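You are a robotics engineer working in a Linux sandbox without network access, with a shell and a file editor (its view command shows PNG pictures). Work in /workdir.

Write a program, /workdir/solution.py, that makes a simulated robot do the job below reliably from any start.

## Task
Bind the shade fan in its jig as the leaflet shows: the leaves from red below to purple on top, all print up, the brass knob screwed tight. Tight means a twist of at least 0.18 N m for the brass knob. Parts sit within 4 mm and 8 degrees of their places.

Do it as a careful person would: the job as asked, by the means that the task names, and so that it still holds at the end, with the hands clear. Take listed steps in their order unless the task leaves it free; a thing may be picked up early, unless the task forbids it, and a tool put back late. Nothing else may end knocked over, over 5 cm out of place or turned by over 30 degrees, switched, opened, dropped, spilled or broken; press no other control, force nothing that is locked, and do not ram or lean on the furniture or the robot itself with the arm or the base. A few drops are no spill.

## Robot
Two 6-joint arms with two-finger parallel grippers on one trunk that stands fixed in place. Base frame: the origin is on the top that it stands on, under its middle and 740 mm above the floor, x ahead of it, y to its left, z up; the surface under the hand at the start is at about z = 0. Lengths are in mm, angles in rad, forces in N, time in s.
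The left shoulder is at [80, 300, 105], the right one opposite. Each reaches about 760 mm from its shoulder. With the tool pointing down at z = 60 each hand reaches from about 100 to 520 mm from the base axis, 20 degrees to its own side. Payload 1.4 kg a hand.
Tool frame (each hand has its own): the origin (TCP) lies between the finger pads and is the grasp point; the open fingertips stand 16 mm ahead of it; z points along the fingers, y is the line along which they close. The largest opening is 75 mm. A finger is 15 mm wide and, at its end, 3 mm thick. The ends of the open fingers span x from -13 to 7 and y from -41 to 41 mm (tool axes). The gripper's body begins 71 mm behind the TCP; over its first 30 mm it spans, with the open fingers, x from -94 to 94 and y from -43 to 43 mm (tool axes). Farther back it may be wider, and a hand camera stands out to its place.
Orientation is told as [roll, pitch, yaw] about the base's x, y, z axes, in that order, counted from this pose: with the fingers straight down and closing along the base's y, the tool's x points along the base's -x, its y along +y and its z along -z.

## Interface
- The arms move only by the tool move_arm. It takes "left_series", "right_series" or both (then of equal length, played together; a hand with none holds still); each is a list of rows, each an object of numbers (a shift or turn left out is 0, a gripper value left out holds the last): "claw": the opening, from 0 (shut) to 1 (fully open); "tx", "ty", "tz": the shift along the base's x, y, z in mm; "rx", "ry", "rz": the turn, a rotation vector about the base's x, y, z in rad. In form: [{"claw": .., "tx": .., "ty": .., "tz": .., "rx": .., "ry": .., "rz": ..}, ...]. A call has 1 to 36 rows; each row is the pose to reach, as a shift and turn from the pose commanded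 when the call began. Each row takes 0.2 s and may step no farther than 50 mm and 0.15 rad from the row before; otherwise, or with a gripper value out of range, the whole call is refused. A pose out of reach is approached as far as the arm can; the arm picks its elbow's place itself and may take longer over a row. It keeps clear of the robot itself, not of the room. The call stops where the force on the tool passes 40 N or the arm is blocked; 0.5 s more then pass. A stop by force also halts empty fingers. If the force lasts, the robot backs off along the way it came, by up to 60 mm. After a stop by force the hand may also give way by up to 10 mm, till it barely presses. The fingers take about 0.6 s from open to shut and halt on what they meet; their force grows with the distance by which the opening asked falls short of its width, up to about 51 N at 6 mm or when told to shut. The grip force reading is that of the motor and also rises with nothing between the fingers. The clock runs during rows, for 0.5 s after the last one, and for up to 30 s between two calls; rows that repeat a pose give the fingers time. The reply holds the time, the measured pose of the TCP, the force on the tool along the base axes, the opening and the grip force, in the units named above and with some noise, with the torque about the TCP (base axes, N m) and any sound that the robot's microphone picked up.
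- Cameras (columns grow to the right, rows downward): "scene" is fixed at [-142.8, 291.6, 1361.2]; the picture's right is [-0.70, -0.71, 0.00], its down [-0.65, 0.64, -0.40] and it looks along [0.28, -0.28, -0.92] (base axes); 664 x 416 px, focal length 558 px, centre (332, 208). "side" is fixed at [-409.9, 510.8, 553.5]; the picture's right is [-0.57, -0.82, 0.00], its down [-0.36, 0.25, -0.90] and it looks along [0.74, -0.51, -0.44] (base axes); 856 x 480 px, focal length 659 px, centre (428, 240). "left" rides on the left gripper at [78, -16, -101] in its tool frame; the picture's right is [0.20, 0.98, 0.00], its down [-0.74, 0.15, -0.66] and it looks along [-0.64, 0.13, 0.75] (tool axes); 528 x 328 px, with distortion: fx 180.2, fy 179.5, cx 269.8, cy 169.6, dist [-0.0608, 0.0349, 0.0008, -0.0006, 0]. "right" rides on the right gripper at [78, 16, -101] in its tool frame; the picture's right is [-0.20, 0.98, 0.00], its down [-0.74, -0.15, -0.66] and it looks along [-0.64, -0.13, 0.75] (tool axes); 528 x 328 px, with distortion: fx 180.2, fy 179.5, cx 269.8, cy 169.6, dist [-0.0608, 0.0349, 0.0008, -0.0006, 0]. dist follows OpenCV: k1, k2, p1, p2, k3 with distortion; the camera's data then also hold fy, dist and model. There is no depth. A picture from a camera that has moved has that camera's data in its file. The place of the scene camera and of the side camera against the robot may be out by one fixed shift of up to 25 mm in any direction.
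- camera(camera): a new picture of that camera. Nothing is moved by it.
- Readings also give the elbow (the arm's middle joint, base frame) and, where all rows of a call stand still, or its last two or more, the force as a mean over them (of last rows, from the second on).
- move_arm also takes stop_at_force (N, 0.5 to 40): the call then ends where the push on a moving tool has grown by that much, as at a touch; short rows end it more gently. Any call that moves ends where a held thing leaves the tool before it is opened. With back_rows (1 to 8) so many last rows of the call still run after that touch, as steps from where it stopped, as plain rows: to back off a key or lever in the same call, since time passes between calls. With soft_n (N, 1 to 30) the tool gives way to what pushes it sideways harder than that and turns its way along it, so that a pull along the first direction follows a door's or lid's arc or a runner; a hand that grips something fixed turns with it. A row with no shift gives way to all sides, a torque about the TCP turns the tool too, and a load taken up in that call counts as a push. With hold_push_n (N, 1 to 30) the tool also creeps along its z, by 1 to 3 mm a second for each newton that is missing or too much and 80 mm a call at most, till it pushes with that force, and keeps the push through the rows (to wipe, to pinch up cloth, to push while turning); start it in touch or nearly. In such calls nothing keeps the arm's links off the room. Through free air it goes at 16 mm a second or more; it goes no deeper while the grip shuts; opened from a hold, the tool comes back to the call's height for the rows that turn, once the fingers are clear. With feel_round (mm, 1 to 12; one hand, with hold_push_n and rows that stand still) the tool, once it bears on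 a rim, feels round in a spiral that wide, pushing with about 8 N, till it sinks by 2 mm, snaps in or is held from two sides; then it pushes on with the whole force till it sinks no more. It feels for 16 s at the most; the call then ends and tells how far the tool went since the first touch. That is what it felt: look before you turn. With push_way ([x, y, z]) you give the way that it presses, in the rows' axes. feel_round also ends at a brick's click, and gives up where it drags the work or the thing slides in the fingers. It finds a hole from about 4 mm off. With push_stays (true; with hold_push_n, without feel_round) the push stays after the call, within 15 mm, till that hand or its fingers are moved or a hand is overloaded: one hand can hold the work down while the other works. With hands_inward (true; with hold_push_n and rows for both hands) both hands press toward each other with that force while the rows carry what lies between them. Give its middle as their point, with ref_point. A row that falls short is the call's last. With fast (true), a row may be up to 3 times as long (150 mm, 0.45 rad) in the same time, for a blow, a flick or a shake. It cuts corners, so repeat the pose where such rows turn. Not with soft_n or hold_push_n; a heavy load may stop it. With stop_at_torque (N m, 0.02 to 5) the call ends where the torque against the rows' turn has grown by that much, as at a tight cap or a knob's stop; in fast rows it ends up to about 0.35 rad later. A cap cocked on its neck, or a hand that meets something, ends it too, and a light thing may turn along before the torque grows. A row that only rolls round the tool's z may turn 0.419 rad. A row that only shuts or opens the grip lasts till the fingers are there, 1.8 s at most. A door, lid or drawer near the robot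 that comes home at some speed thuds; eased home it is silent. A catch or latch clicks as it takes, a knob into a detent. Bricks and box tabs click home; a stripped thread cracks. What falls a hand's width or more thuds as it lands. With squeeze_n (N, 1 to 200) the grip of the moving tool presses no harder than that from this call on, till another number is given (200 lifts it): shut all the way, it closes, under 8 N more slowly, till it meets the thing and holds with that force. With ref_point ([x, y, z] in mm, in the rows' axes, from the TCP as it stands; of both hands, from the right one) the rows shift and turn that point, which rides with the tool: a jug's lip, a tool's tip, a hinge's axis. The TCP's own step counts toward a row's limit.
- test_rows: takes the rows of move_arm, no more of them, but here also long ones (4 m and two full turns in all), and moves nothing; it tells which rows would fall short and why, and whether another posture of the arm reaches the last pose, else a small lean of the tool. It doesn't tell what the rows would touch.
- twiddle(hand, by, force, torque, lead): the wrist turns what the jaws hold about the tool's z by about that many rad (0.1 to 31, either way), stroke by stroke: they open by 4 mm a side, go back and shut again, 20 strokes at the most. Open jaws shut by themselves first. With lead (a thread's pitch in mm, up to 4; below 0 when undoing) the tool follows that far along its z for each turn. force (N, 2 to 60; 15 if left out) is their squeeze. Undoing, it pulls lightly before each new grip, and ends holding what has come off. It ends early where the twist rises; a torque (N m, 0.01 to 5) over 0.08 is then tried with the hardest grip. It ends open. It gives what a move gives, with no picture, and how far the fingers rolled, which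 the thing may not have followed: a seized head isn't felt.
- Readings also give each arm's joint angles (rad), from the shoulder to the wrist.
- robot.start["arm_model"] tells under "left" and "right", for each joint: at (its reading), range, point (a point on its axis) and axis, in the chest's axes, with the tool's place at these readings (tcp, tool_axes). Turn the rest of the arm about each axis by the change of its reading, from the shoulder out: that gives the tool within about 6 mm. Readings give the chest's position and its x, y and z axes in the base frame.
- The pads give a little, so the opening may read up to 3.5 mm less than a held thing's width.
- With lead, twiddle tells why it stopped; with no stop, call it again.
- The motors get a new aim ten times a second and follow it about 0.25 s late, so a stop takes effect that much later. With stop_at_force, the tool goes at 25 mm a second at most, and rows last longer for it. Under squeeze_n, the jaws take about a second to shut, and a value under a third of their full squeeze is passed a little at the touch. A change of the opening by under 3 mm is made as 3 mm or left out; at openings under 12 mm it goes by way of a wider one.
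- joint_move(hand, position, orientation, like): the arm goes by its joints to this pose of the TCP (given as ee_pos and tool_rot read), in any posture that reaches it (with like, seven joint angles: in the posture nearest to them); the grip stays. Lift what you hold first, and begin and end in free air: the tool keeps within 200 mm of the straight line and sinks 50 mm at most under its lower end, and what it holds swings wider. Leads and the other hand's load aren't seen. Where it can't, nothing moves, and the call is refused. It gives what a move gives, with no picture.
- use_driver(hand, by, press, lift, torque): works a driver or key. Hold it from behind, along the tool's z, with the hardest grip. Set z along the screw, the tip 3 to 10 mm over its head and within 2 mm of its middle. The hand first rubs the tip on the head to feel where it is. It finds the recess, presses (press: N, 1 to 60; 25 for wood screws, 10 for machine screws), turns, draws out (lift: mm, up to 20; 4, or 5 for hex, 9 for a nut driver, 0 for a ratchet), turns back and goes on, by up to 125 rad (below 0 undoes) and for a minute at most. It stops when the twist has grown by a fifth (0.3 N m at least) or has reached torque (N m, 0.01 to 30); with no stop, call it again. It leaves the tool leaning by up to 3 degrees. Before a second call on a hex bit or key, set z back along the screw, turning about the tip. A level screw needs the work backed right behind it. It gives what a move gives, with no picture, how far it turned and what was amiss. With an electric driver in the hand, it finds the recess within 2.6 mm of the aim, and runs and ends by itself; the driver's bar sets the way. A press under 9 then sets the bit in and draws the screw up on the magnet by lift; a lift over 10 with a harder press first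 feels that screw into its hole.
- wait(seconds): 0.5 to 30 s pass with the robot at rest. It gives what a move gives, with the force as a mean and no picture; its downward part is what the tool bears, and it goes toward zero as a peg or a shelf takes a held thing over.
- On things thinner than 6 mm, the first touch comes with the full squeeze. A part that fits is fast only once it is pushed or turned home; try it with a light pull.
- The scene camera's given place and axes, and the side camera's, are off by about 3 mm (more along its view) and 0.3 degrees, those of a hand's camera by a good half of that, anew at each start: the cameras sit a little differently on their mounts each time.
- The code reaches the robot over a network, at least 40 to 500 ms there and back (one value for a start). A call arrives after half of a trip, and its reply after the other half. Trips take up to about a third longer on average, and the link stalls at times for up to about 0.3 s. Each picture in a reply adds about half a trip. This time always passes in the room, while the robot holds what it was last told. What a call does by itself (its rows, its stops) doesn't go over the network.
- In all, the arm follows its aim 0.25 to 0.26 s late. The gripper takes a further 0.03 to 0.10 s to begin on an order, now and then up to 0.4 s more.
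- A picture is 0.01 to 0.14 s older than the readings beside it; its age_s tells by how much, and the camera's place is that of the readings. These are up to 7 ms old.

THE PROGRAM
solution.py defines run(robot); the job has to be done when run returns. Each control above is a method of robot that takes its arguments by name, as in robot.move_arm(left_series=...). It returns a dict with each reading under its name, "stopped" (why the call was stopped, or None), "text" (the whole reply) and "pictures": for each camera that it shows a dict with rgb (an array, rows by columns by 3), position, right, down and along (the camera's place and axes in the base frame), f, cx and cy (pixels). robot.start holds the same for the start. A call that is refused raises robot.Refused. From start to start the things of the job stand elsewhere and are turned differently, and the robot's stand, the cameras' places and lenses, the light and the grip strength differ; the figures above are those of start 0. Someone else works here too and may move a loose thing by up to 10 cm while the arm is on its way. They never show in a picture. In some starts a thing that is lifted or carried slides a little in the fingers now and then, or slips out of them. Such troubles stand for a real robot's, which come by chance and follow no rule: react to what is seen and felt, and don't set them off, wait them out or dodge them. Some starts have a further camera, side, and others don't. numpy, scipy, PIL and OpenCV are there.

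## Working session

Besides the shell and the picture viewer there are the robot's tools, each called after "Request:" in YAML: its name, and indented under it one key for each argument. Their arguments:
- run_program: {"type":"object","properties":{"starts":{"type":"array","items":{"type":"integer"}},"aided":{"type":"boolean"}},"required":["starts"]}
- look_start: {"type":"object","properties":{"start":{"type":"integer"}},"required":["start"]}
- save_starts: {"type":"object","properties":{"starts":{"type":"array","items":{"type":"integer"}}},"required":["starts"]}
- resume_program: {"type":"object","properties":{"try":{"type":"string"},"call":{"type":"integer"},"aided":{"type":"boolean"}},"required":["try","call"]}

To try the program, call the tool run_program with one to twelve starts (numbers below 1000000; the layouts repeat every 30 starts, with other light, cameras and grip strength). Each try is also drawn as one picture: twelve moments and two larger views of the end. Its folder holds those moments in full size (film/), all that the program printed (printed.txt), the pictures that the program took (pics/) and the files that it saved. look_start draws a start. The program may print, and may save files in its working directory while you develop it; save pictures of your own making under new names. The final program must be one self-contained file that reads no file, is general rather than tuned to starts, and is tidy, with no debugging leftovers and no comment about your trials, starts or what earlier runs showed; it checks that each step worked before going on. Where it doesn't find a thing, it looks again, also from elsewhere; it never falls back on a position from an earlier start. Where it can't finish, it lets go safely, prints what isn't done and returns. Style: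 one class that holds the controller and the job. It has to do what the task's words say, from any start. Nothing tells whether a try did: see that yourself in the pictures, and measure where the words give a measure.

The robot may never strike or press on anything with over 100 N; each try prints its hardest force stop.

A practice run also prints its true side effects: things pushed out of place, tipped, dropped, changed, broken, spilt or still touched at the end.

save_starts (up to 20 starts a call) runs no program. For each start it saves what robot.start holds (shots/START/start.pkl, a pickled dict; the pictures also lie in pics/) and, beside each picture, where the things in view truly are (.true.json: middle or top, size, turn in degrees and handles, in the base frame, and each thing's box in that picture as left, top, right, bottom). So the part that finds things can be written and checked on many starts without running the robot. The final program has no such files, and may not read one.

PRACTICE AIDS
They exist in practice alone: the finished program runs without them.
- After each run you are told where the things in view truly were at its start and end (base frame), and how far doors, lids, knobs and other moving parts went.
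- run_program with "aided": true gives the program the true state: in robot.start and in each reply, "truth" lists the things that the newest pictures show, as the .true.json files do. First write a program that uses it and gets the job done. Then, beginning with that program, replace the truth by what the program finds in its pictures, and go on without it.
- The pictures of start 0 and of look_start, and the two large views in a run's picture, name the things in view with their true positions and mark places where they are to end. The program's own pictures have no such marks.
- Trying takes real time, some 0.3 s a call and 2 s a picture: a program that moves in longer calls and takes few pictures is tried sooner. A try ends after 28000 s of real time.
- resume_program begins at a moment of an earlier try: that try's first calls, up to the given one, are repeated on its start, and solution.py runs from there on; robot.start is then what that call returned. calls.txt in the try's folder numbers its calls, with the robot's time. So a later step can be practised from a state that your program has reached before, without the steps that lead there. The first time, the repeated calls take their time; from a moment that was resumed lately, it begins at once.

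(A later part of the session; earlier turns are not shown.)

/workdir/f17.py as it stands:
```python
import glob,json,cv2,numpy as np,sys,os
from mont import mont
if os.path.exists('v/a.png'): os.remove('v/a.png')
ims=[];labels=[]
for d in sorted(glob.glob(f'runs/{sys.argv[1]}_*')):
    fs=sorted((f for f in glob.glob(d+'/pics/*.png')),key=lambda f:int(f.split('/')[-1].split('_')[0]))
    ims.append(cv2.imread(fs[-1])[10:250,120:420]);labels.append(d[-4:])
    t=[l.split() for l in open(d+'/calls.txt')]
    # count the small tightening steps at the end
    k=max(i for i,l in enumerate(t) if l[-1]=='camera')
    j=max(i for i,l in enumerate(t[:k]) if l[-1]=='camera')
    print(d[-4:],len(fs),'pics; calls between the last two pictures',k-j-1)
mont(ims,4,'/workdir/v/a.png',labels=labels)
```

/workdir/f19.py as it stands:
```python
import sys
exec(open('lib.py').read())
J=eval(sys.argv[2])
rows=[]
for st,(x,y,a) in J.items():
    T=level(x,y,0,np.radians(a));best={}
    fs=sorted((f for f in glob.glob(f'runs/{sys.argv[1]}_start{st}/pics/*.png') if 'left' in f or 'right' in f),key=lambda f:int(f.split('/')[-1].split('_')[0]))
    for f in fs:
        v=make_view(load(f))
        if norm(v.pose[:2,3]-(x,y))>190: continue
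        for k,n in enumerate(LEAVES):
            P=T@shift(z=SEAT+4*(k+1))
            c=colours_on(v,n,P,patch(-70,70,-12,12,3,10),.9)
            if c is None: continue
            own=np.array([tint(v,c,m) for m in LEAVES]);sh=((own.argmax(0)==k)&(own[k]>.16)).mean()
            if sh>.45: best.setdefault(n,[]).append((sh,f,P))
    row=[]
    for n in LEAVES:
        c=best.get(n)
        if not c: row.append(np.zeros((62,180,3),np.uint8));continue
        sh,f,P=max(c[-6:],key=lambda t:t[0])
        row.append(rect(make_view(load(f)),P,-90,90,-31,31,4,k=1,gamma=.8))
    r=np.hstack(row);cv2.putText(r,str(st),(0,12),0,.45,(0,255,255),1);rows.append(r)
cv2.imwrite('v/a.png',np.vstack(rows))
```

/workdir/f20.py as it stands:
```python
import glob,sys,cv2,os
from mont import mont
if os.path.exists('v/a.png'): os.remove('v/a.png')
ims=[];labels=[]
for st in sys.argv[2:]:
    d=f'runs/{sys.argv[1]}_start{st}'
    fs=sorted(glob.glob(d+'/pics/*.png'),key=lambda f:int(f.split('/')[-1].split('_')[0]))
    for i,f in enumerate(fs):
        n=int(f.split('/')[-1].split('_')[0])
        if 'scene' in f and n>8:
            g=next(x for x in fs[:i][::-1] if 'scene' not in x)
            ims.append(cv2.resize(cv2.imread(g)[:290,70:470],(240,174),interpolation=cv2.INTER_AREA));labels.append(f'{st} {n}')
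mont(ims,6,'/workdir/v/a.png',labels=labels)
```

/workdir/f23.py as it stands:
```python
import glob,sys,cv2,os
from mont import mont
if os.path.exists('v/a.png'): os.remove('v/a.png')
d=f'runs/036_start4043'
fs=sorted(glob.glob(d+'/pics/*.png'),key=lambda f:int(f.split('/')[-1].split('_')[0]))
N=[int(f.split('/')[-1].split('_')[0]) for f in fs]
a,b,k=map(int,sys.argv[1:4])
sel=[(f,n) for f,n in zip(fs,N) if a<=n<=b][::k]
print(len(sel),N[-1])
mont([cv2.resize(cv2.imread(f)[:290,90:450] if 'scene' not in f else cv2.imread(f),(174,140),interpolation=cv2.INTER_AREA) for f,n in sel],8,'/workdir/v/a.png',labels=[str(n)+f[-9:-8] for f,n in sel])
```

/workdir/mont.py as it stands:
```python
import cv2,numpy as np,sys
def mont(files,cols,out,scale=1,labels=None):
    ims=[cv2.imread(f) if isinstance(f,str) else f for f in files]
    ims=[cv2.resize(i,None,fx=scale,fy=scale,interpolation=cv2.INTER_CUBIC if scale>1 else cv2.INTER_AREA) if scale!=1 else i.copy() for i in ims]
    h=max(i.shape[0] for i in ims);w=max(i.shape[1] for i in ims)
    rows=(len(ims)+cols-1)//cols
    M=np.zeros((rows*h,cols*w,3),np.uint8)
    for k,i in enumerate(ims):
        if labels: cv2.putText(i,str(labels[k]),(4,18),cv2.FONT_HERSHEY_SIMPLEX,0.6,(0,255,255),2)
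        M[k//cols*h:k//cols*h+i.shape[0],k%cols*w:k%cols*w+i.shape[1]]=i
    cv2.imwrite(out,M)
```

Request:
run_program:
  starts: [5011,5017,5021,5022,5026,5027,5032,5033,5035,5038]

```text
start 5011: the program ran to its end; ended at 972 s after 630 calls; force stops 0; side effects: none; picture: runs/038_start5011/film.png
truly, at the start (base frame, mm): binding jig middle [305.0, -120.0, 32.0], turned -90.0 degrees; back cover middle [445.0, -90.0, 32.0], turned -66.0 degrees; red shade leaf middle [406.0, 156.0, 16.0], turned -88.0 degrees; orange shade leaf middle [346.0, -410.0, 16.0], turned -107.0 degrees; yellow shade leaf middle [205.0, -365.0, 16.0], turned -106.0 degrees; green shade leaf middle [332.0, 153.0, 16.0], turned -86.0 degrees; teal shade leaf middle [184.0, 146.0, 16.0], turned -85.0 degrees; blue shade leaf middle [275.0, -388.0, 16.0], turned -111.0 degrees; purple shade leaf middle [416.0, -433.0, 16.0], turned -109.0 degrees; front cover middle [258.0, 150.0, 16.0], turned -89.0 degrees; brass knob middle [393.0, -218.0, 7.0], turned 177.0 degrees; leaf rest middle [310.0, -399.0, 7.0], turned -108.0 degrees; tape cuttings box middle [575.0, 335.0, 35.0], turned -90.0 degrees; leaf rest middle [295.0, 151.0, 7.0], turned -87.0 degrees; cover rest middle [412.0, -90.0, 7.0], turned -93.0 degrees; leaflet middle [609.0, -120.0, 133.0], turned -90.0 degrees
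truly, at the end (base frame, mm): binding jig middle [305.0, -120.0, 32.0], turned -90.0 degrees; back cover middle [304.0, -120.0, 44.0], turned -90.0 degrees; red shade leaf middle [305.0, -120.0, 28.0], turned -91.0 degrees; orange shade leaf middle [305.0, -120.0, 32.0], turned -90.0 degrees; yellow shade leaf middle [305.0, -120.0, 36.0], turned -90.0 degrees; green shade leaf middle [305.0, -119.0, 40.0], turned -90.0 degrees; teal shade leaf middle [305.0, -121.0, 44.0], turned -90.0 degrees; blue shade leaf middle [305.0, -119.0, 48.0], turned -90.0 degrees; purple shade leaf middle [305.0, -121.0, 52.0], turned -89.0 degrees; front cover middle [306.0, -119.0, 56.0], turned -90.0 degrees; brass knob middle [305.0, -56.0, 64.0], turned -6.0 degrees; leaf rest middle [310.0, -399.0, 7.0], turned -108.0 degrees

start 5017: the program ran to its end; ended at 1458 s after 730 calls; force stops 0; side effects: none; picture: runs/038_start5017/film.png
truly, at the start (base frame, mm): binding jig middle [255.0, -170.0, 32.0], turned -90.0 degrees; back cover middle [350.0, -130.0, 30.0], turned 86.0 degrees; red shade leaf middle [354.0, 146.0, 16.0], turned -75.0 degrees; orange shade leaf middle [293.0, -444.0, 16.0], turned -80.0 degrees; yellow shade leaf middle [147.0, -466.0, 16.0], turned -79.0 degrees; green shade leaf middle [283.0, 125.0, 16.0], turned -73.0 degrees; teal shade leaf middle [141.0, 83.0, 16.0], turned -72.0 degrees; blue shade leaf middle [220.0, -455.0, 16.0], turned -84.0 degrees; purple shade leaf middle [367.0, -433.0, 16.0], turned -82.0 degrees; front cover middle [212.0, 104.0, 16.0], turned -76.0 degrees; brass knob middle [141.0, -196.0, 7.0], turned 91.0 degrees; tape cuttings box middle [525.0, 285.0, 35.0], turned -90.0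 degrees; cover rest middle [386.0, -187.0, 7.0], turned -95.0 degrees; leaflet middle [547.0, -137.0, 133.0], turned -90.0 degrees; leaf rest middle [257.0, -449.0, 7.0], turned -81.0 degrees; leaf rest middle [247.0, 115.0, 7.0], turned -74.0 degrees
truly, at the end (base frame, mm): binding jig middle [255.0, -170.0, 32.0], turned -90.0 degrees; back cover middle [254.0, -170.0, 44.0], turned -90.0 degrees; red shade leaf middle [255.0, -171.0, 28.0], turned -90.0 degrees; orange shade leaf middle [254.0, -171.0, 32.0], turned -90.0 degrees; yellow shade leaf middle [254.0, -170.0, 36.0], turned -90.0 degrees; green shade leaf middle [255.0, -170.0, 40.0], turned -90.0 degrees; teal shade leaf middle [255.0, -170.0, 44.0], turned -90.0 degrees; blue shade leaf middle [255.0, -170.0, 48.0], turned -90.0 degrees; purple shade leaf middle [255.0, -170.0, 52.0], turned -89.0 degrees; front cover middle [255.0, -170.0, 56.0], turned -90.0 degrees; brass knob middle [254.0, -106.0, 64.0], turned -168.0 degrees; leaf rest middle [257.0, -449.0, 7.0], turned -81.0 degrees

start 5021: the program ran to its end; ended at 1483 s after 1001 calls; force stops 0; side effects: none; picture: runs/038_start5021/film.png
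truly, at the start (base frame, mm): binding jig middle [305.0, -120.0, 32.0], turned -90.0 degrees; back cover middle [162.0, -52.0, 22.0], turned 68.0 degrees; red shade leaf middle [382.0, 123.0, 16.0], turned -93.0 degrees; orange shade leaf middle [356.0, -353.0, 16.0], turned -95.0 degrees; yellow shade leaf middle [209.0, -338.0, 16.0], turned -94.0 degrees; green shade leaf middle [308.0, 125.0, 16.0], turned -91.0 degrees; teal shade leaf middle [160.0, 130.0, 16.0], turned -90.0 degrees; blue shade leaf middle [282.0, -346.0, 16.0], turned -99.0 degrees; purple shade leaf middle [429.0, -361.0, 16.0], turned -97.0 degrees; front cover middle [234.0, 128.0, 16.0], turned -94.0 degrees; brass knob middle [194.0, -217.0, 7.0], turned -56.0 degrees; leaf rest middle [319.0, -349.0, 7.0], turned -96.0 degrees; tape cuttings box middle [575.0, 335.0, 35.0], turned -90.0 degrees; cover rest middle [410.0, -120.0, 7.0], turned -90.0 degrees; leaf rest middle [271.0, 127.0, 7.0], turned -92.0 degrees; leaflet middle [596.0, -135.0, 133.0], turned -86.0 degrees
truly, at the end (base frame, mm): binding jig middle [305.0, -120.0, 32.0], turned -90.0 degrees; back cover middle [304.0, -120.0, 44.0], turned -90.0 degrees; red shade leaf middle [306.0, -120.0, 28.0], turned -90.0 degrees; orange shade leaf middle [305.0, -120.0, 32.0], turned -91.0 degrees; yellow shade leaf middle [306.0, -120.0, 36.0], turned -90.0 degrees; green shade leaf middle [305.0, -120.0, 40.0], turned -90.0 degrees; teal shade leaf middle [306.0, -120.0, 44.0], turned -90.0 degrees; blue shade leaf middle [305.0, -120.0, 48.0], turned -90.0 degrees; purple shade leaf middle [305.0, -120.0, 52.0], turned -90.0 degrees; front cover middle [305.0, -120.0, 56.0], turned -90.0 degrees; brass knob middle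 [305.0, -56.0, 64.0], turned 72.0 degrees; leaf rest middle [319.0, -349.0, 7.0], turned -96.0 degrees

start 5022: the program ran to its end; ended at 1780 s after 1129 calls; force stops 0; side effects: none; picture: runs/038_start5022/film.png
truly, at the start (base frame, mm): binding jig middle [293.0, -134.0, 32.0], turned -99.0 degrees; back cover middle [451.0, -57.0, 30.0], turned 112.0 degrees; red shade leaf middle [361.0, 126.0, 16.0], turned -86.0 degrees; orange shade leaf middle [317.0, -390.0, 16.0], turned -96.0 degrees; yellow shade leaf middle [170.0, -372.0, 16.0], turned -95.0 degrees; green shade leaf middle [287.0, 119.0, 16.0], turned -84.0 degrees; teal shade leaf middle [140.0, 105.0, 16.0], turned -83.0 degrees; blue shade leaf middle [244.0, -381.0, 16.0], turned -100.0 degrees; purple shade leaf middle [390.0, -399.0, 16.0], turned -98.0 degrees; front cover middle [214.0, 112.0, 16.0], turned -87.0 degrees; brass knob middle [194.0, -127.0, 7.0], turned 153.0 degrees; leaf rest middle [280.0, -385.0, 7.0], turned -97.0 degrees; tape cuttings box middle [575.0, 335.0, 35.0], turned -90.0 degrees; cover rest middle [422.0, -126.0, 7.0], turned -78.0 degrees; leaf rest middle [251.0, 116.0, 7.0], turned -85.0 degrees; dye lot cards box middle [615.0, -465.0, 30.0], turned -90.0 degrees
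truly, at the end (base frame, mm): binding jig middle [293.0, -134.0, 32.0], turned -99.0 degrees; back cover middle [292.0, -135.0, 44.0], turned -99.0 degrees; red shade leaf middle [293.0, -135.0, 28.0], turned -99.0 degrees; orange shade leaf middle [293.0, -135.0, 32.0], turned -99.0 degrees; yellow shade leaf middle [293.0, -135.0, 36.0], turned -99.0 degrees; green shade leaf middle [293.0, -135.0, 40.0], turned -98.0 degrees; teal shade leaf middle [293.0, -136.0, 44.0], turned -99.0 degrees; blue shade leaf middle [293.0, -136.0, 48.0], turned -99.0 degrees; purple shade leaf middle [293.0, -135.0, 52.0], turned -98.0 degrees; front cover middle [293.0, -134.0, 56.0], turned -99.0 degrees; brass knob middle [302.0, -72.0, 64.0], turned -177.0 degrees; leaf rest middle [281.0, -385.0, 7.0], turned -97.0 degrees

start 5026: the program ran to its end; ended at 1279 s after 704 calls; force stops 0; side effects: none; picture: runs/038_start5026/film.png
truly, at the start (base frame, mm): binding jig middle [281.0, -131.0, 32.0], turned 100.0 degrees; back cover middle [428.0, -113.0, 36.0], turned -104.0 degrees; red shade leaf middle [351.0, 102.0, 16.0], turned -95.0 degrees; orange shade leaf middle [320.0, -375.0, 16.0], turned -62.0 degrees; yellow shade leaf middle [188.0, -442.0, 16.0], turned -61.0 degrees; green shade leaf middle [277.0, 106.0, 16.0], turned -93.0 degrees; teal shade leaf middle [129.0, 116.0, 16.0], turned -92.0 degrees; blue shade leaf middle [254.0, -408.0, 16.0], turned -66.0 degrees; purple shade leaf middle [386.0, -341.0, 16.0], turned -64.0 degrees; front cover middle [203.0, 111.0, 16.0], turned -96.0 degrees; brass knob middle [141.0, -145.0, 7.0], turned -164.0 degrees; leaf rest middle [287.0, -391.0, 7.0], turned -63.0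 degrees; tape cuttings box middle [575.0, 335.0, 35.0], turned -90.0 degrees; cover rest middle [428.0, -113.0, 7.0], turned -104.0 degrees; leaf rest middle [240.0, 109.0, 7.0], turned -94.0 degrees; leaflet middle [597.0, -79.0, 133.0], turned -89.0 degrees
truly, at the end (base frame, mm): binding jig middle [281.0, -131.0, 32.0], turned 100.0 degrees; back cover middle [281.0, -132.0, 44.0], turned 99.0 degrees; red shade leaf middle [280.0, -132.0, 28.0], turned 99.0 degrees; orange shade leaf middle [281.0, -131.0, 32.0], turned 99.0 degrees; yellow shade leaf middle [281.0, -132.0, 36.0], turned 99.0 degrees; green shade leaf middle [281.0, -133.0, 40.0], turned 99.0 degrees; teal shade leaf middle [281.0, -132.0, 44.0], turned 99.0 degrees; blue shade leaf middle [280.0, -133.0, 48.0], turned 99.0 degrees; purple shade leaf middle [281.0, -133.0, 52.0], turned 99.0 degrees; front cover middle [281.0, -133.0, 56.0], turned 99.0 degrees; brass knob middle [291.0, -195.0, 64.0], turned -93.0 degrees; leaf rest middle [287.0, -391.0, 7.0], turned -63.0 degrees

start 5027: the program ran to its end; ended at 1156 s after 719 calls; force stops 0; side effects: none; picture: runs/038_start5027/film.png
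truly, at the start (base frame, mm): binding jig middle [305.0, -120.0, 32.0], turned -90.0 degrees; back cover middle [424.0, -170.0, 36.0], turned -98.0 degrees; red shade leaf middle [328.0, 158.0, 16.0], turned -78.0 degrees; orange shade leaf middle [343.0, -372.0, 16.0], turned -75.0 degrees; yellow shade leaf middle [200.0, -409.0, 16.0], turned -74.0 degrees; green shade leaf middle [256.0, 141.0, 16.0], turned -76.0 degrees; teal shade leaf middle [112.0, 107.0, 16.0], turned -75.0 degrees; blue shade leaf middle [271.0, -391.0, 16.0], turned -79.0 degrees; purple shade leaf middle [415.0, -354.0, 16.0], turned -77.0 degrees; front cover middle [184.0, 124.0, 16.0], turned -79.0 degrees; brass knob middle [187.0, -208.0, 7.0], turned 19.0 degrees; leaf rest middle [307.0, -382.0, 7.0], turned -76.0 degrees; cover rest middle [424.0, -170.0, 7.0], turned -98.0 degrees; tape cuttings box middle [575.0, 335.0, 35.0], turned -90.0 degrees; leaf rest middle [220.0, 132.0, 7.0], turned -77.0 degrees; leaflet middle [596.0, -106.0, 133.0], turned -88.0 degrees
truly, at the end (base frame, mm): binding jig middle [305.0, -120.0, 32.0], turned -90.0 degrees; back cover middle [305.0, -120.0, 44.0], turned -91.0 degrees; red shade leaf middle [305.0, -120.0, 28.0], turned -91.0 degrees; orange shade leaf middle [305.0, -120.0, 32.0], turned -91.0 degrees; yellow shade leaf middle [305.0, -121.0, 36.0], turned -90.0 degrees; green shade leaf middle [305.0, -120.0, 40.0], turned -90.0 degrees; teal shade leaf middle [305.0, -121.0, 44.0], turned -90.0 degrees; blue shade leaf middle [305.0, -120.0, 48.0], turned -90.0 degrees; purple shade leaf middle [305.0, -120.0, 52.0], turned -90.0 degrees; front cover middle [305.0, -120.0, 56.0], turned -90.0 degrees; brass knob middle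 [305.0, -56.0, 64.0], turned 143.0 degrees; leaf rest middle [307.0, -382.0, 7.0], turned -76.0 degrees

start 5032: the program ran to its end; ended at 1878 s after 971 calls; force stops 0; side effects: none; picture: runs/038_start5032/film.png
truly, at the start (base frame, mm): binding jig middle [305.0, -220.0, 32.0], turned -90.0 degrees; back cover middle [164.0, -255.0, 22.0], turned -87.0 degrees; red shade leaf middle [388.0, 75.0, 16.0], turned -70.0 degrees; orange shade leaf middle [305.0, -493.0, 16.0], turned -76.0 degrees; yellow shade leaf middle [161.0, -528.0, 16.0], turned -75.0 degrees; green shade leaf middle [319.0, 48.0, 16.0], turned -68.0 degrees; teal shade leaf middle [181.0, -6.0, 16.0], turned -67.0 degrees; blue shade leaf middle [233.0, -511.0, 16.0], turned -80.0 degrees; purple shade leaf middle [377.0, -476.0, 16.0], turned -78.0 degrees; front cover middle [250.0, 21.0, 16.0], turned -71.0 degrees; brass knob middle [166.0, -158.0, 7.0], turned 129.0 degrees; cover rest middle [410.0, -220.0, 7.0], turned -90.0 degrees; tape cuttings box middle [575.0, 235.0, 35.0], turned -90.0 degrees; leaflet middle [601.0, -205.0, 133.0], turned -91.0 degrees; leaf rest middle [269.0, -502.0, 7.0], turned -77.0 degrees; leaf rest middle [284.0, 34.0, 7.0], turned -69.0 degrees
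truly, at the end (base frame, mm): binding jig middle [305.0, -220.0, 32.0], turned -90.0 degrees; back cover middle [305.0, -220.0, 44.0], turned -91.0 degrees; red shade leaf middle [305.0, -220.0, 28.0], turned -91.0 degrees; orange shade leaf middle [305.0, -221.0, 32.0], turned -91.0 degrees; yellow shade leaf middle [305.0, -220.0, 36.0], turned -91.0 degrees; green shade leaf middle [305.0, -219.0, 40.0], turned -91.0 degrees; teal shade leaf middle [305.0, -221.0, 44.0], turned -91.0 degrees; blue shade leaf middle [305.0, -220.0, 48.0], turned -90.0 degrees; purple shade leaf middle [305.0, -221.0, 52.0], turned -90.0 degrees; front cover middle [305.0, -220.0, 56.0], turned -90.0 degrees; brass knob middle [305.0, -156.0, 64.0], turned -138.0 degrees; leaf rest middle [269.0, -502.0, 7.0], turned -77.0 degrees

start 5033: the program ran to its end; ended at 394 s after 197 calls; force stops 0; side effects: none; picture: runs/038_start5033/film.png
truly, at the start (base frame, mm): binding jig middle [242.0, -172.0, 32.0], turned 150.0 degrees; back cover middle [443.0, -284.0, 35.0], turned 115.0 degrees; red shade leaf middle [383.0, 45.0, 16.0], turned -100.0 degrees; orange shade leaf middle [373.0, -484.0, 16.0], turned -102.0 degrees; yellow shade leaf middle [229.0, -450.0, 16.0], turned -101.0 degrees; green shade leaf middle [310.0, 57.0, 16.0], turned -98.0 degrees; teal shade leaf middle [164.0, 80.0, 16.0], turned -97.0 degrees; blue shade leaf middle [301.0, -467.0, 16.0], turned -106.0 degrees; purple shade leaf middle [445.0, -501.0, 16.0], turned -104.0 degrees; front cover middle [237.0, 68.0, 16.0], turned -101.0 degrees; brass knob middle [475.0, -130.0, 7.0], turned -110.0 degrees; tape cuttings box middle [575.0, 235.0, 35.0], turned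 -90.0 degrees; leaf rest middle [337.0, -475.0, 7.0], turned -103.0 degrees; leaf rest middle [274.0, 62.0, 7.0], turned -99.0 degrees; teal t-shirt middle [429.0, -950.0, 2.0], its own corners (two of the hem, then the upper outer ends) [[660.0, -1117.0, 2.0], [660.0, -784.0, 2.0], [314.0, -698.0, 3.0], [314.0, -1202.0, 3.0]], the middle of its top edge [226.0, -950.0, 2.0], 100% lying open; dye lot cards box middle [615.0, -565.0, 30.0], turned -90.0 degrees
truly, at the end (base frame, mm): binding jig middle [242.0, -172.0, 32.0], turned 150.0 degrees; back cover middle [249.0, -175.0, 51.0], turned 151.0 degrees; red shade leaf middle [383.0, 45.0, 16.0], turned -100.0 degrees; orange shade leaf middle [373.0, -484.0, 16.0], turned -102.0 degrees; yellow shade leaf middle [229.0, -450.0, 16.0], turned -101.0 degrees; green shade leaf middle [310.0, 57.0, 16.0], turned -98.0 degrees; teal shade leaf middle [164.0, 80.0, 16.0], turned -97.0 degrees; blue shade leaf middle [301.0, -467.0, 16.0], turned -106.0 degrees; purple shade leaf middle [445.0, -501.0, 16.0], turned -104.0 degrees; front cover middle [237.0, 68.0, 16.0], turned -101.0 degrees; brass knob middle [475.0, -130.0, 7.0], turned -110.0 degrees; leaf rest middle [337.0, -475.0, 7.0], turned -103.0 degrees
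Not done: back cover, red, orange, yellow, green, teal, blue, purple, front cover, knob (the jig is nowhere to be seen).

start 5035: the program ran to its end; ended at 1750 s after 1245 calls; force stops 0; side effects: none; picture: runs/038_start5035/film.png
truly, at the start (base frame, mm): binding jig middle [305.0, -120.0, 32.0], turned -90.0 degrees; back cover middle [439.0, -202.0, 34.0], turned 77.0 degrees; red shade leaf middle [402.0, 117.0, 16.0], turned -92.0 degrees; orange shade leaf middle [362.0, -360.0, 16.0], turned -92.0 degrees; yellow shade leaf middle [215.0, -353.0, 16.0], turned -91.0 degrees; green shade leaf middle [328.0, 119.0, 16.0], turned -90.0 degrees; teal shade leaf middle [180.0, 122.0, 16.0], turned -89.0 degrees; blue shade leaf middle [288.0, -357.0, 16.0], turned -96.0 degrees; purple shade leaf middle [436.0, -364.0, 16.0], turned -94.0 degrees; front cover middle [254.0, 120.0, 16.0], turned -93.0 degrees; brass knob middle [167.0, -71.0, 7.0], turned 30.0 degrees; leaf rest middle [325.0, -358.0, 7.0], turned -93.0 degrees; tape cuttings box middle [575.0, 335.0, 35.0], turned -90.0 degrees; cover rest middle [421.0, -127.0, 7.0], turned -93.0 degrees; leaf rest middle [291.0, 119.0, 7.0], turned -91.0 degrees; leaflet middle [609.0, -117.0, 133.0], turned -87.0 degrees
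truly, at the end (base frame, mm): binding jig middle [305.0, -120.0, 32.0], turned -90.0 degrees; back cover middle [305.0, -120.0, 44.0], turned -91.0 degrees; red shade leaf middle [305.0, -120.0, 28.0], turned -91.0 degrees; orange shade leaf middle [305.0, -120.0, 32.0], turned -91.0 degrees; yellow shade leaf middle [305.0, -120.0, 36.0], turned -90.0 degrees; green shade leaf middle [306.0, -120.0, 40.0], turned -90.0 degrees; teal shade leaf middle [305.0, -120.0, 44.0], turned -91.0 degrees; blue shade leaf middle [306.0, -120.0, 48.0], turned -91.0 degrees; purple shade leaf middle [306.0, -120.0, 52.0], turned -91.0 degrees; front cover middle [306.0, -120.0, 56.0], turned -91.0 degrees; brass knob middle [306.0, -56.0, 64.0], turned 27.0 degrees; leaf rest middle [325.0, -358.0, 7.0], turned -93.0 degrees

start 5038: the program ran to its end; ended at 1446 s after 890 calls; force stops 0; side effects: none; picture: runs/038_start5038/film.png
truly, at the start (base frame, mm): binding jig middle [301.0, -146.0, 32.0], turned -93.0 degrees; back cover middle [201.0, -187.0, 22.0], turned -86.0 degrees; red shade leaf middle [437.0, 118.0, 16.0], turned -84.0 degrees; orange shade leaf middle [311.0, -394.0, 16.0], turned -77.0 degrees; yellow shade leaf middle [166.0, -425.0, 16.0], turned -76.0 degrees; green shade leaf middle [363.0, 109.0, 16.0], turned -82.0 degrees; teal shade leaf middle [217.0, 90.0, 16.0], turned -81.0 degrees; blue shade leaf middle [238.0, -410.0, 16.0], turned -81.0 degrees; purple shade leaf middle [383.0, -379.0, 16.0], turned -79.0 degrees; front cover middle [290.0, 99.0, 16.0], turned -85.0 degrees; brass knob middle [454.0, -270.0, 7.0], turned -158.0 degrees; tape cuttings box middle [575.0, 335.0, 35.0], turned -90.0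 degrees; leaf rest middle [275.0, -402.0, 7.0], turned -78.0 degrees; cover rest middle [410.0, -120.0, 7.0], turned -90.0 degrees; leaf rest middle [327.0, 104.0, 7.0], turned -83.0 degrees; dye lot cards box middle [615.0, -465.0, 30.0], turned -90.0 degrees
truly, at the end (base frame, mm): binding jig middle [301.0, -146.0, 32.0], turned -93.0 degrees; back cover middle [300.0, -146.0, 44.0], turned -93.0 degrees; red shade leaf middle [300.0, -147.0, 28.0], turned -94.0 degrees; orange shade leaf middle [301.0, -147.0, 32.0], turned -94.0 degrees; yellow shade leaf middle [301.0, -147.0, 36.0], turned -94.0 degrees; green shade leaf middle [300.0, -146.0, 40.0], turned -93.0 degrees; teal shade leaf middle [301.0, -146.0, 44.0], turned -93.0 degrees; blue shade leaf middle [300.0, -146.0, 48.0], turned -93.0 degrees; purple shade leaf middle [300.0, -146.0, 52.0], turned -93.0 degrees; front cover middle [300.0, -146.0, 56.0], turned -93.0 degrees; brass knob middle [304.0, -83.0, 64.0], turned -158.0 degrees; leaf rest middle [275.0, -402.0, 7.0], turned -78.0 degrees
```

```bash
cd /workdir; for d in runs/038_*; do echo -n "${d: -4}:$(wc -c < $d/printed.txt) "; done; echo; cmp solution.py runs/038_start5011/solution.py && echo same; sed -i 's/036_start4043/038_start5033/' f23.py; python3 f23.py 20 90 1; cp v/a.png v/fail.png; python3 f17.py 038 >/dev/null; cp v/a.png v/ends.png; python3 f20.py 038 5011 5017 5021 5022 5026 5027 5032 5035 5038; cp v/a.png v/events.png; timeout 120 python3 f19.py 038 "{5011:(305,-120,-90),5017:(255,-170,-90),5021:(305,-120,-90),5022:(293,-134,-99),5026:(281,-131,100),5027:(305,-120,-90),5032:(305,-220,-90),5035:(305,-120,-90),5038:(301,-146,-93)}"; cp v/a.png v/leaves.png
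```

```text
5011:0 5017:0 5021:0 5022:0 5026:0 5027:0 5032:0 5033:121 5035:0 5038:0 
same
21 224
```

View /workdir/v/fail.png

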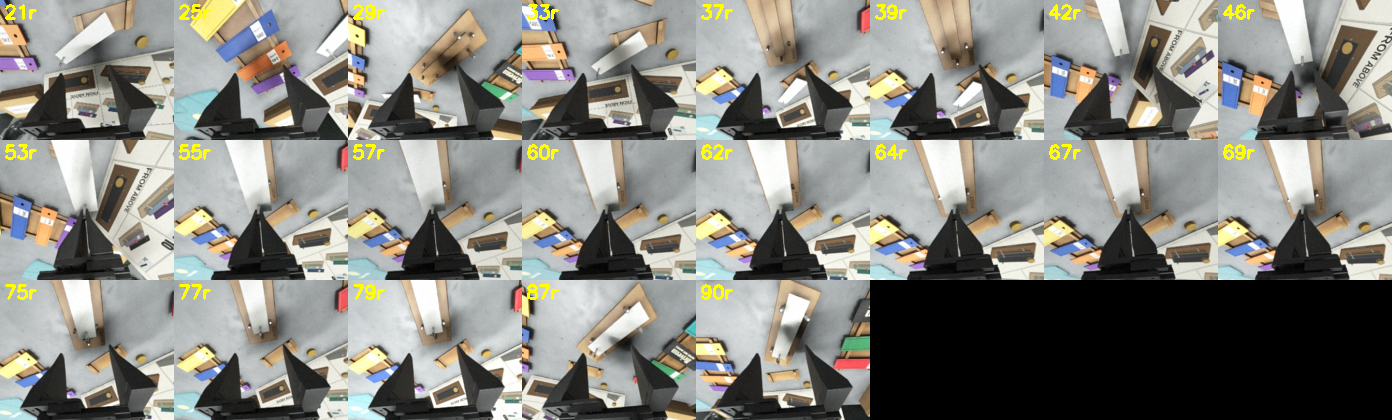

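View /workdir/v/ends.png

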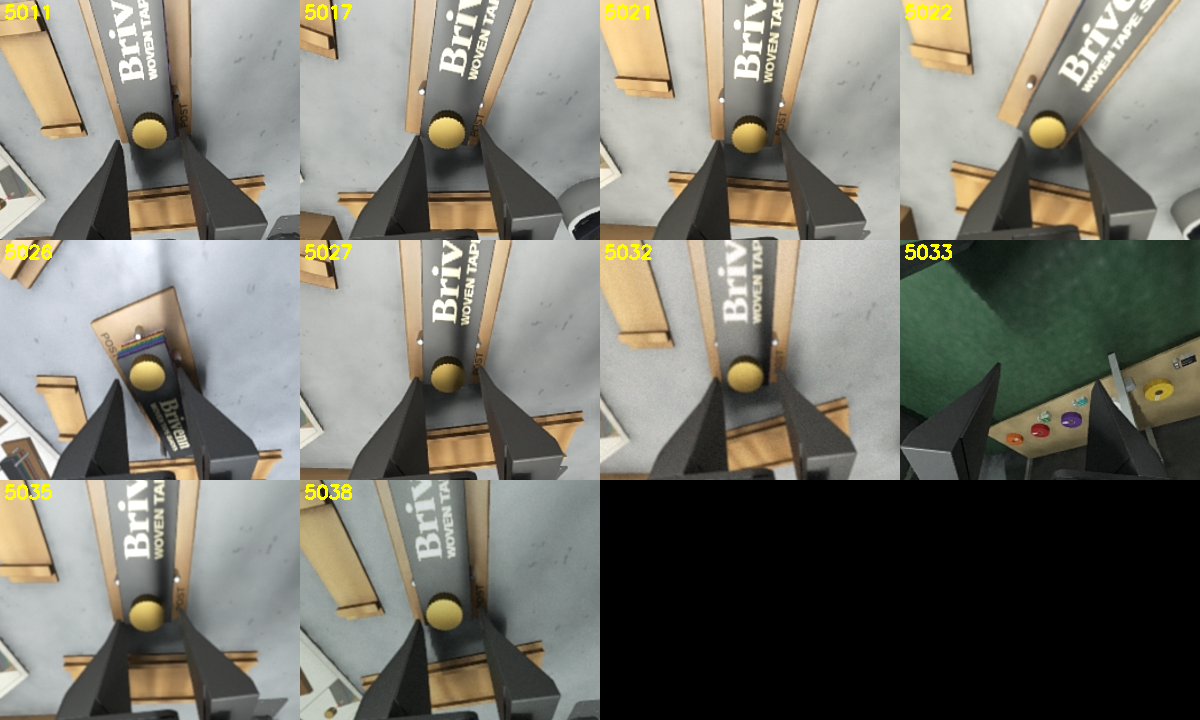

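View /workdir/v/events.png

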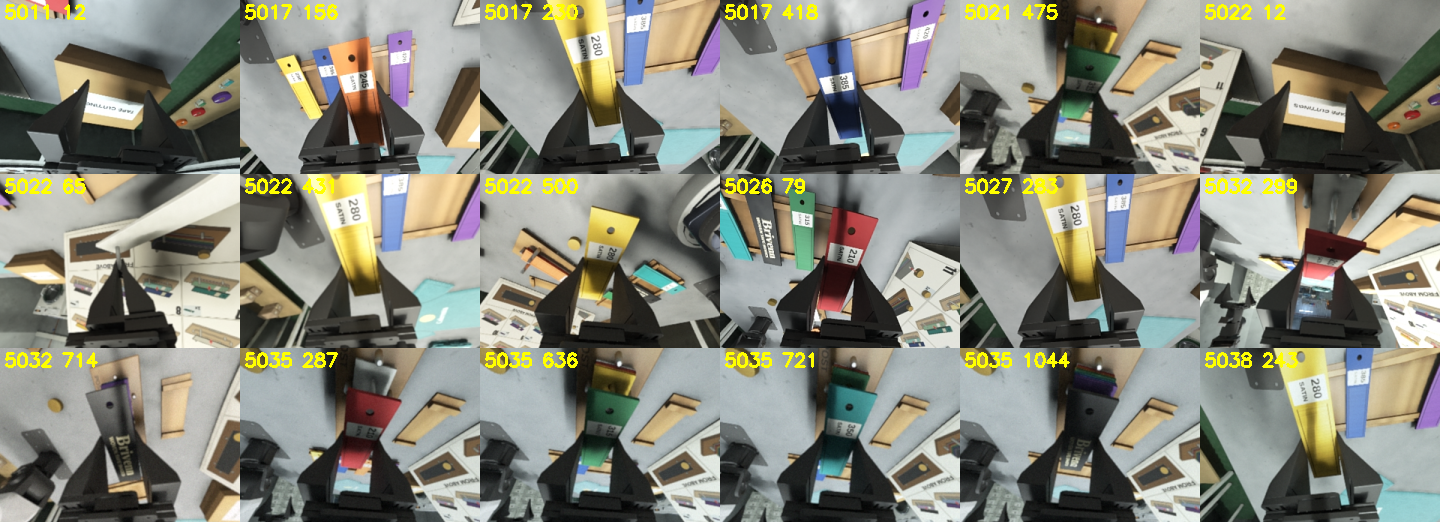

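View /workdir/v/leaves.png

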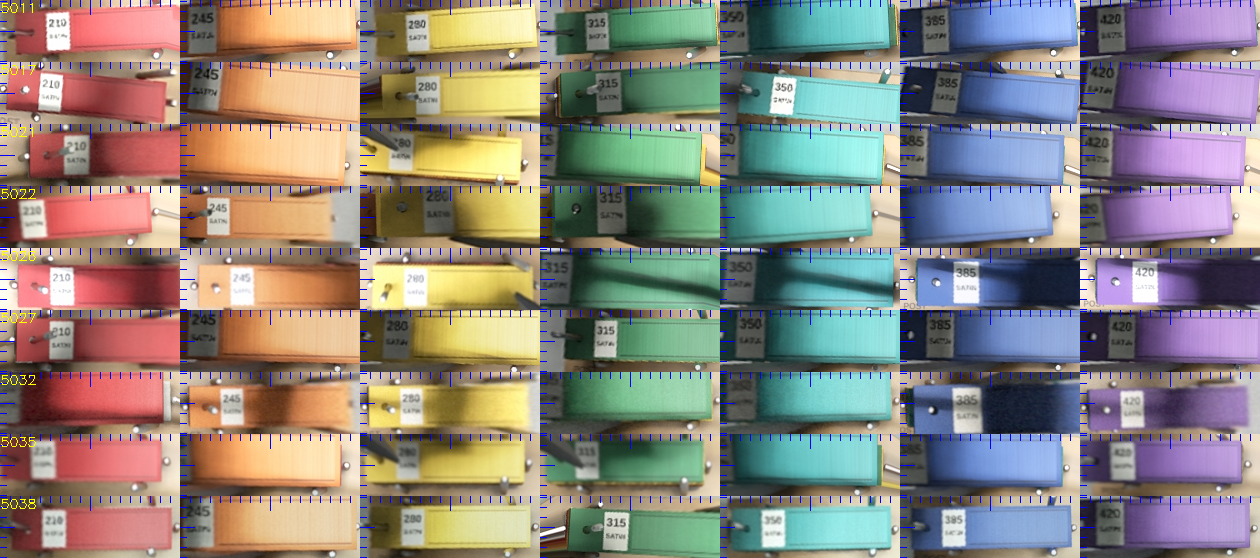

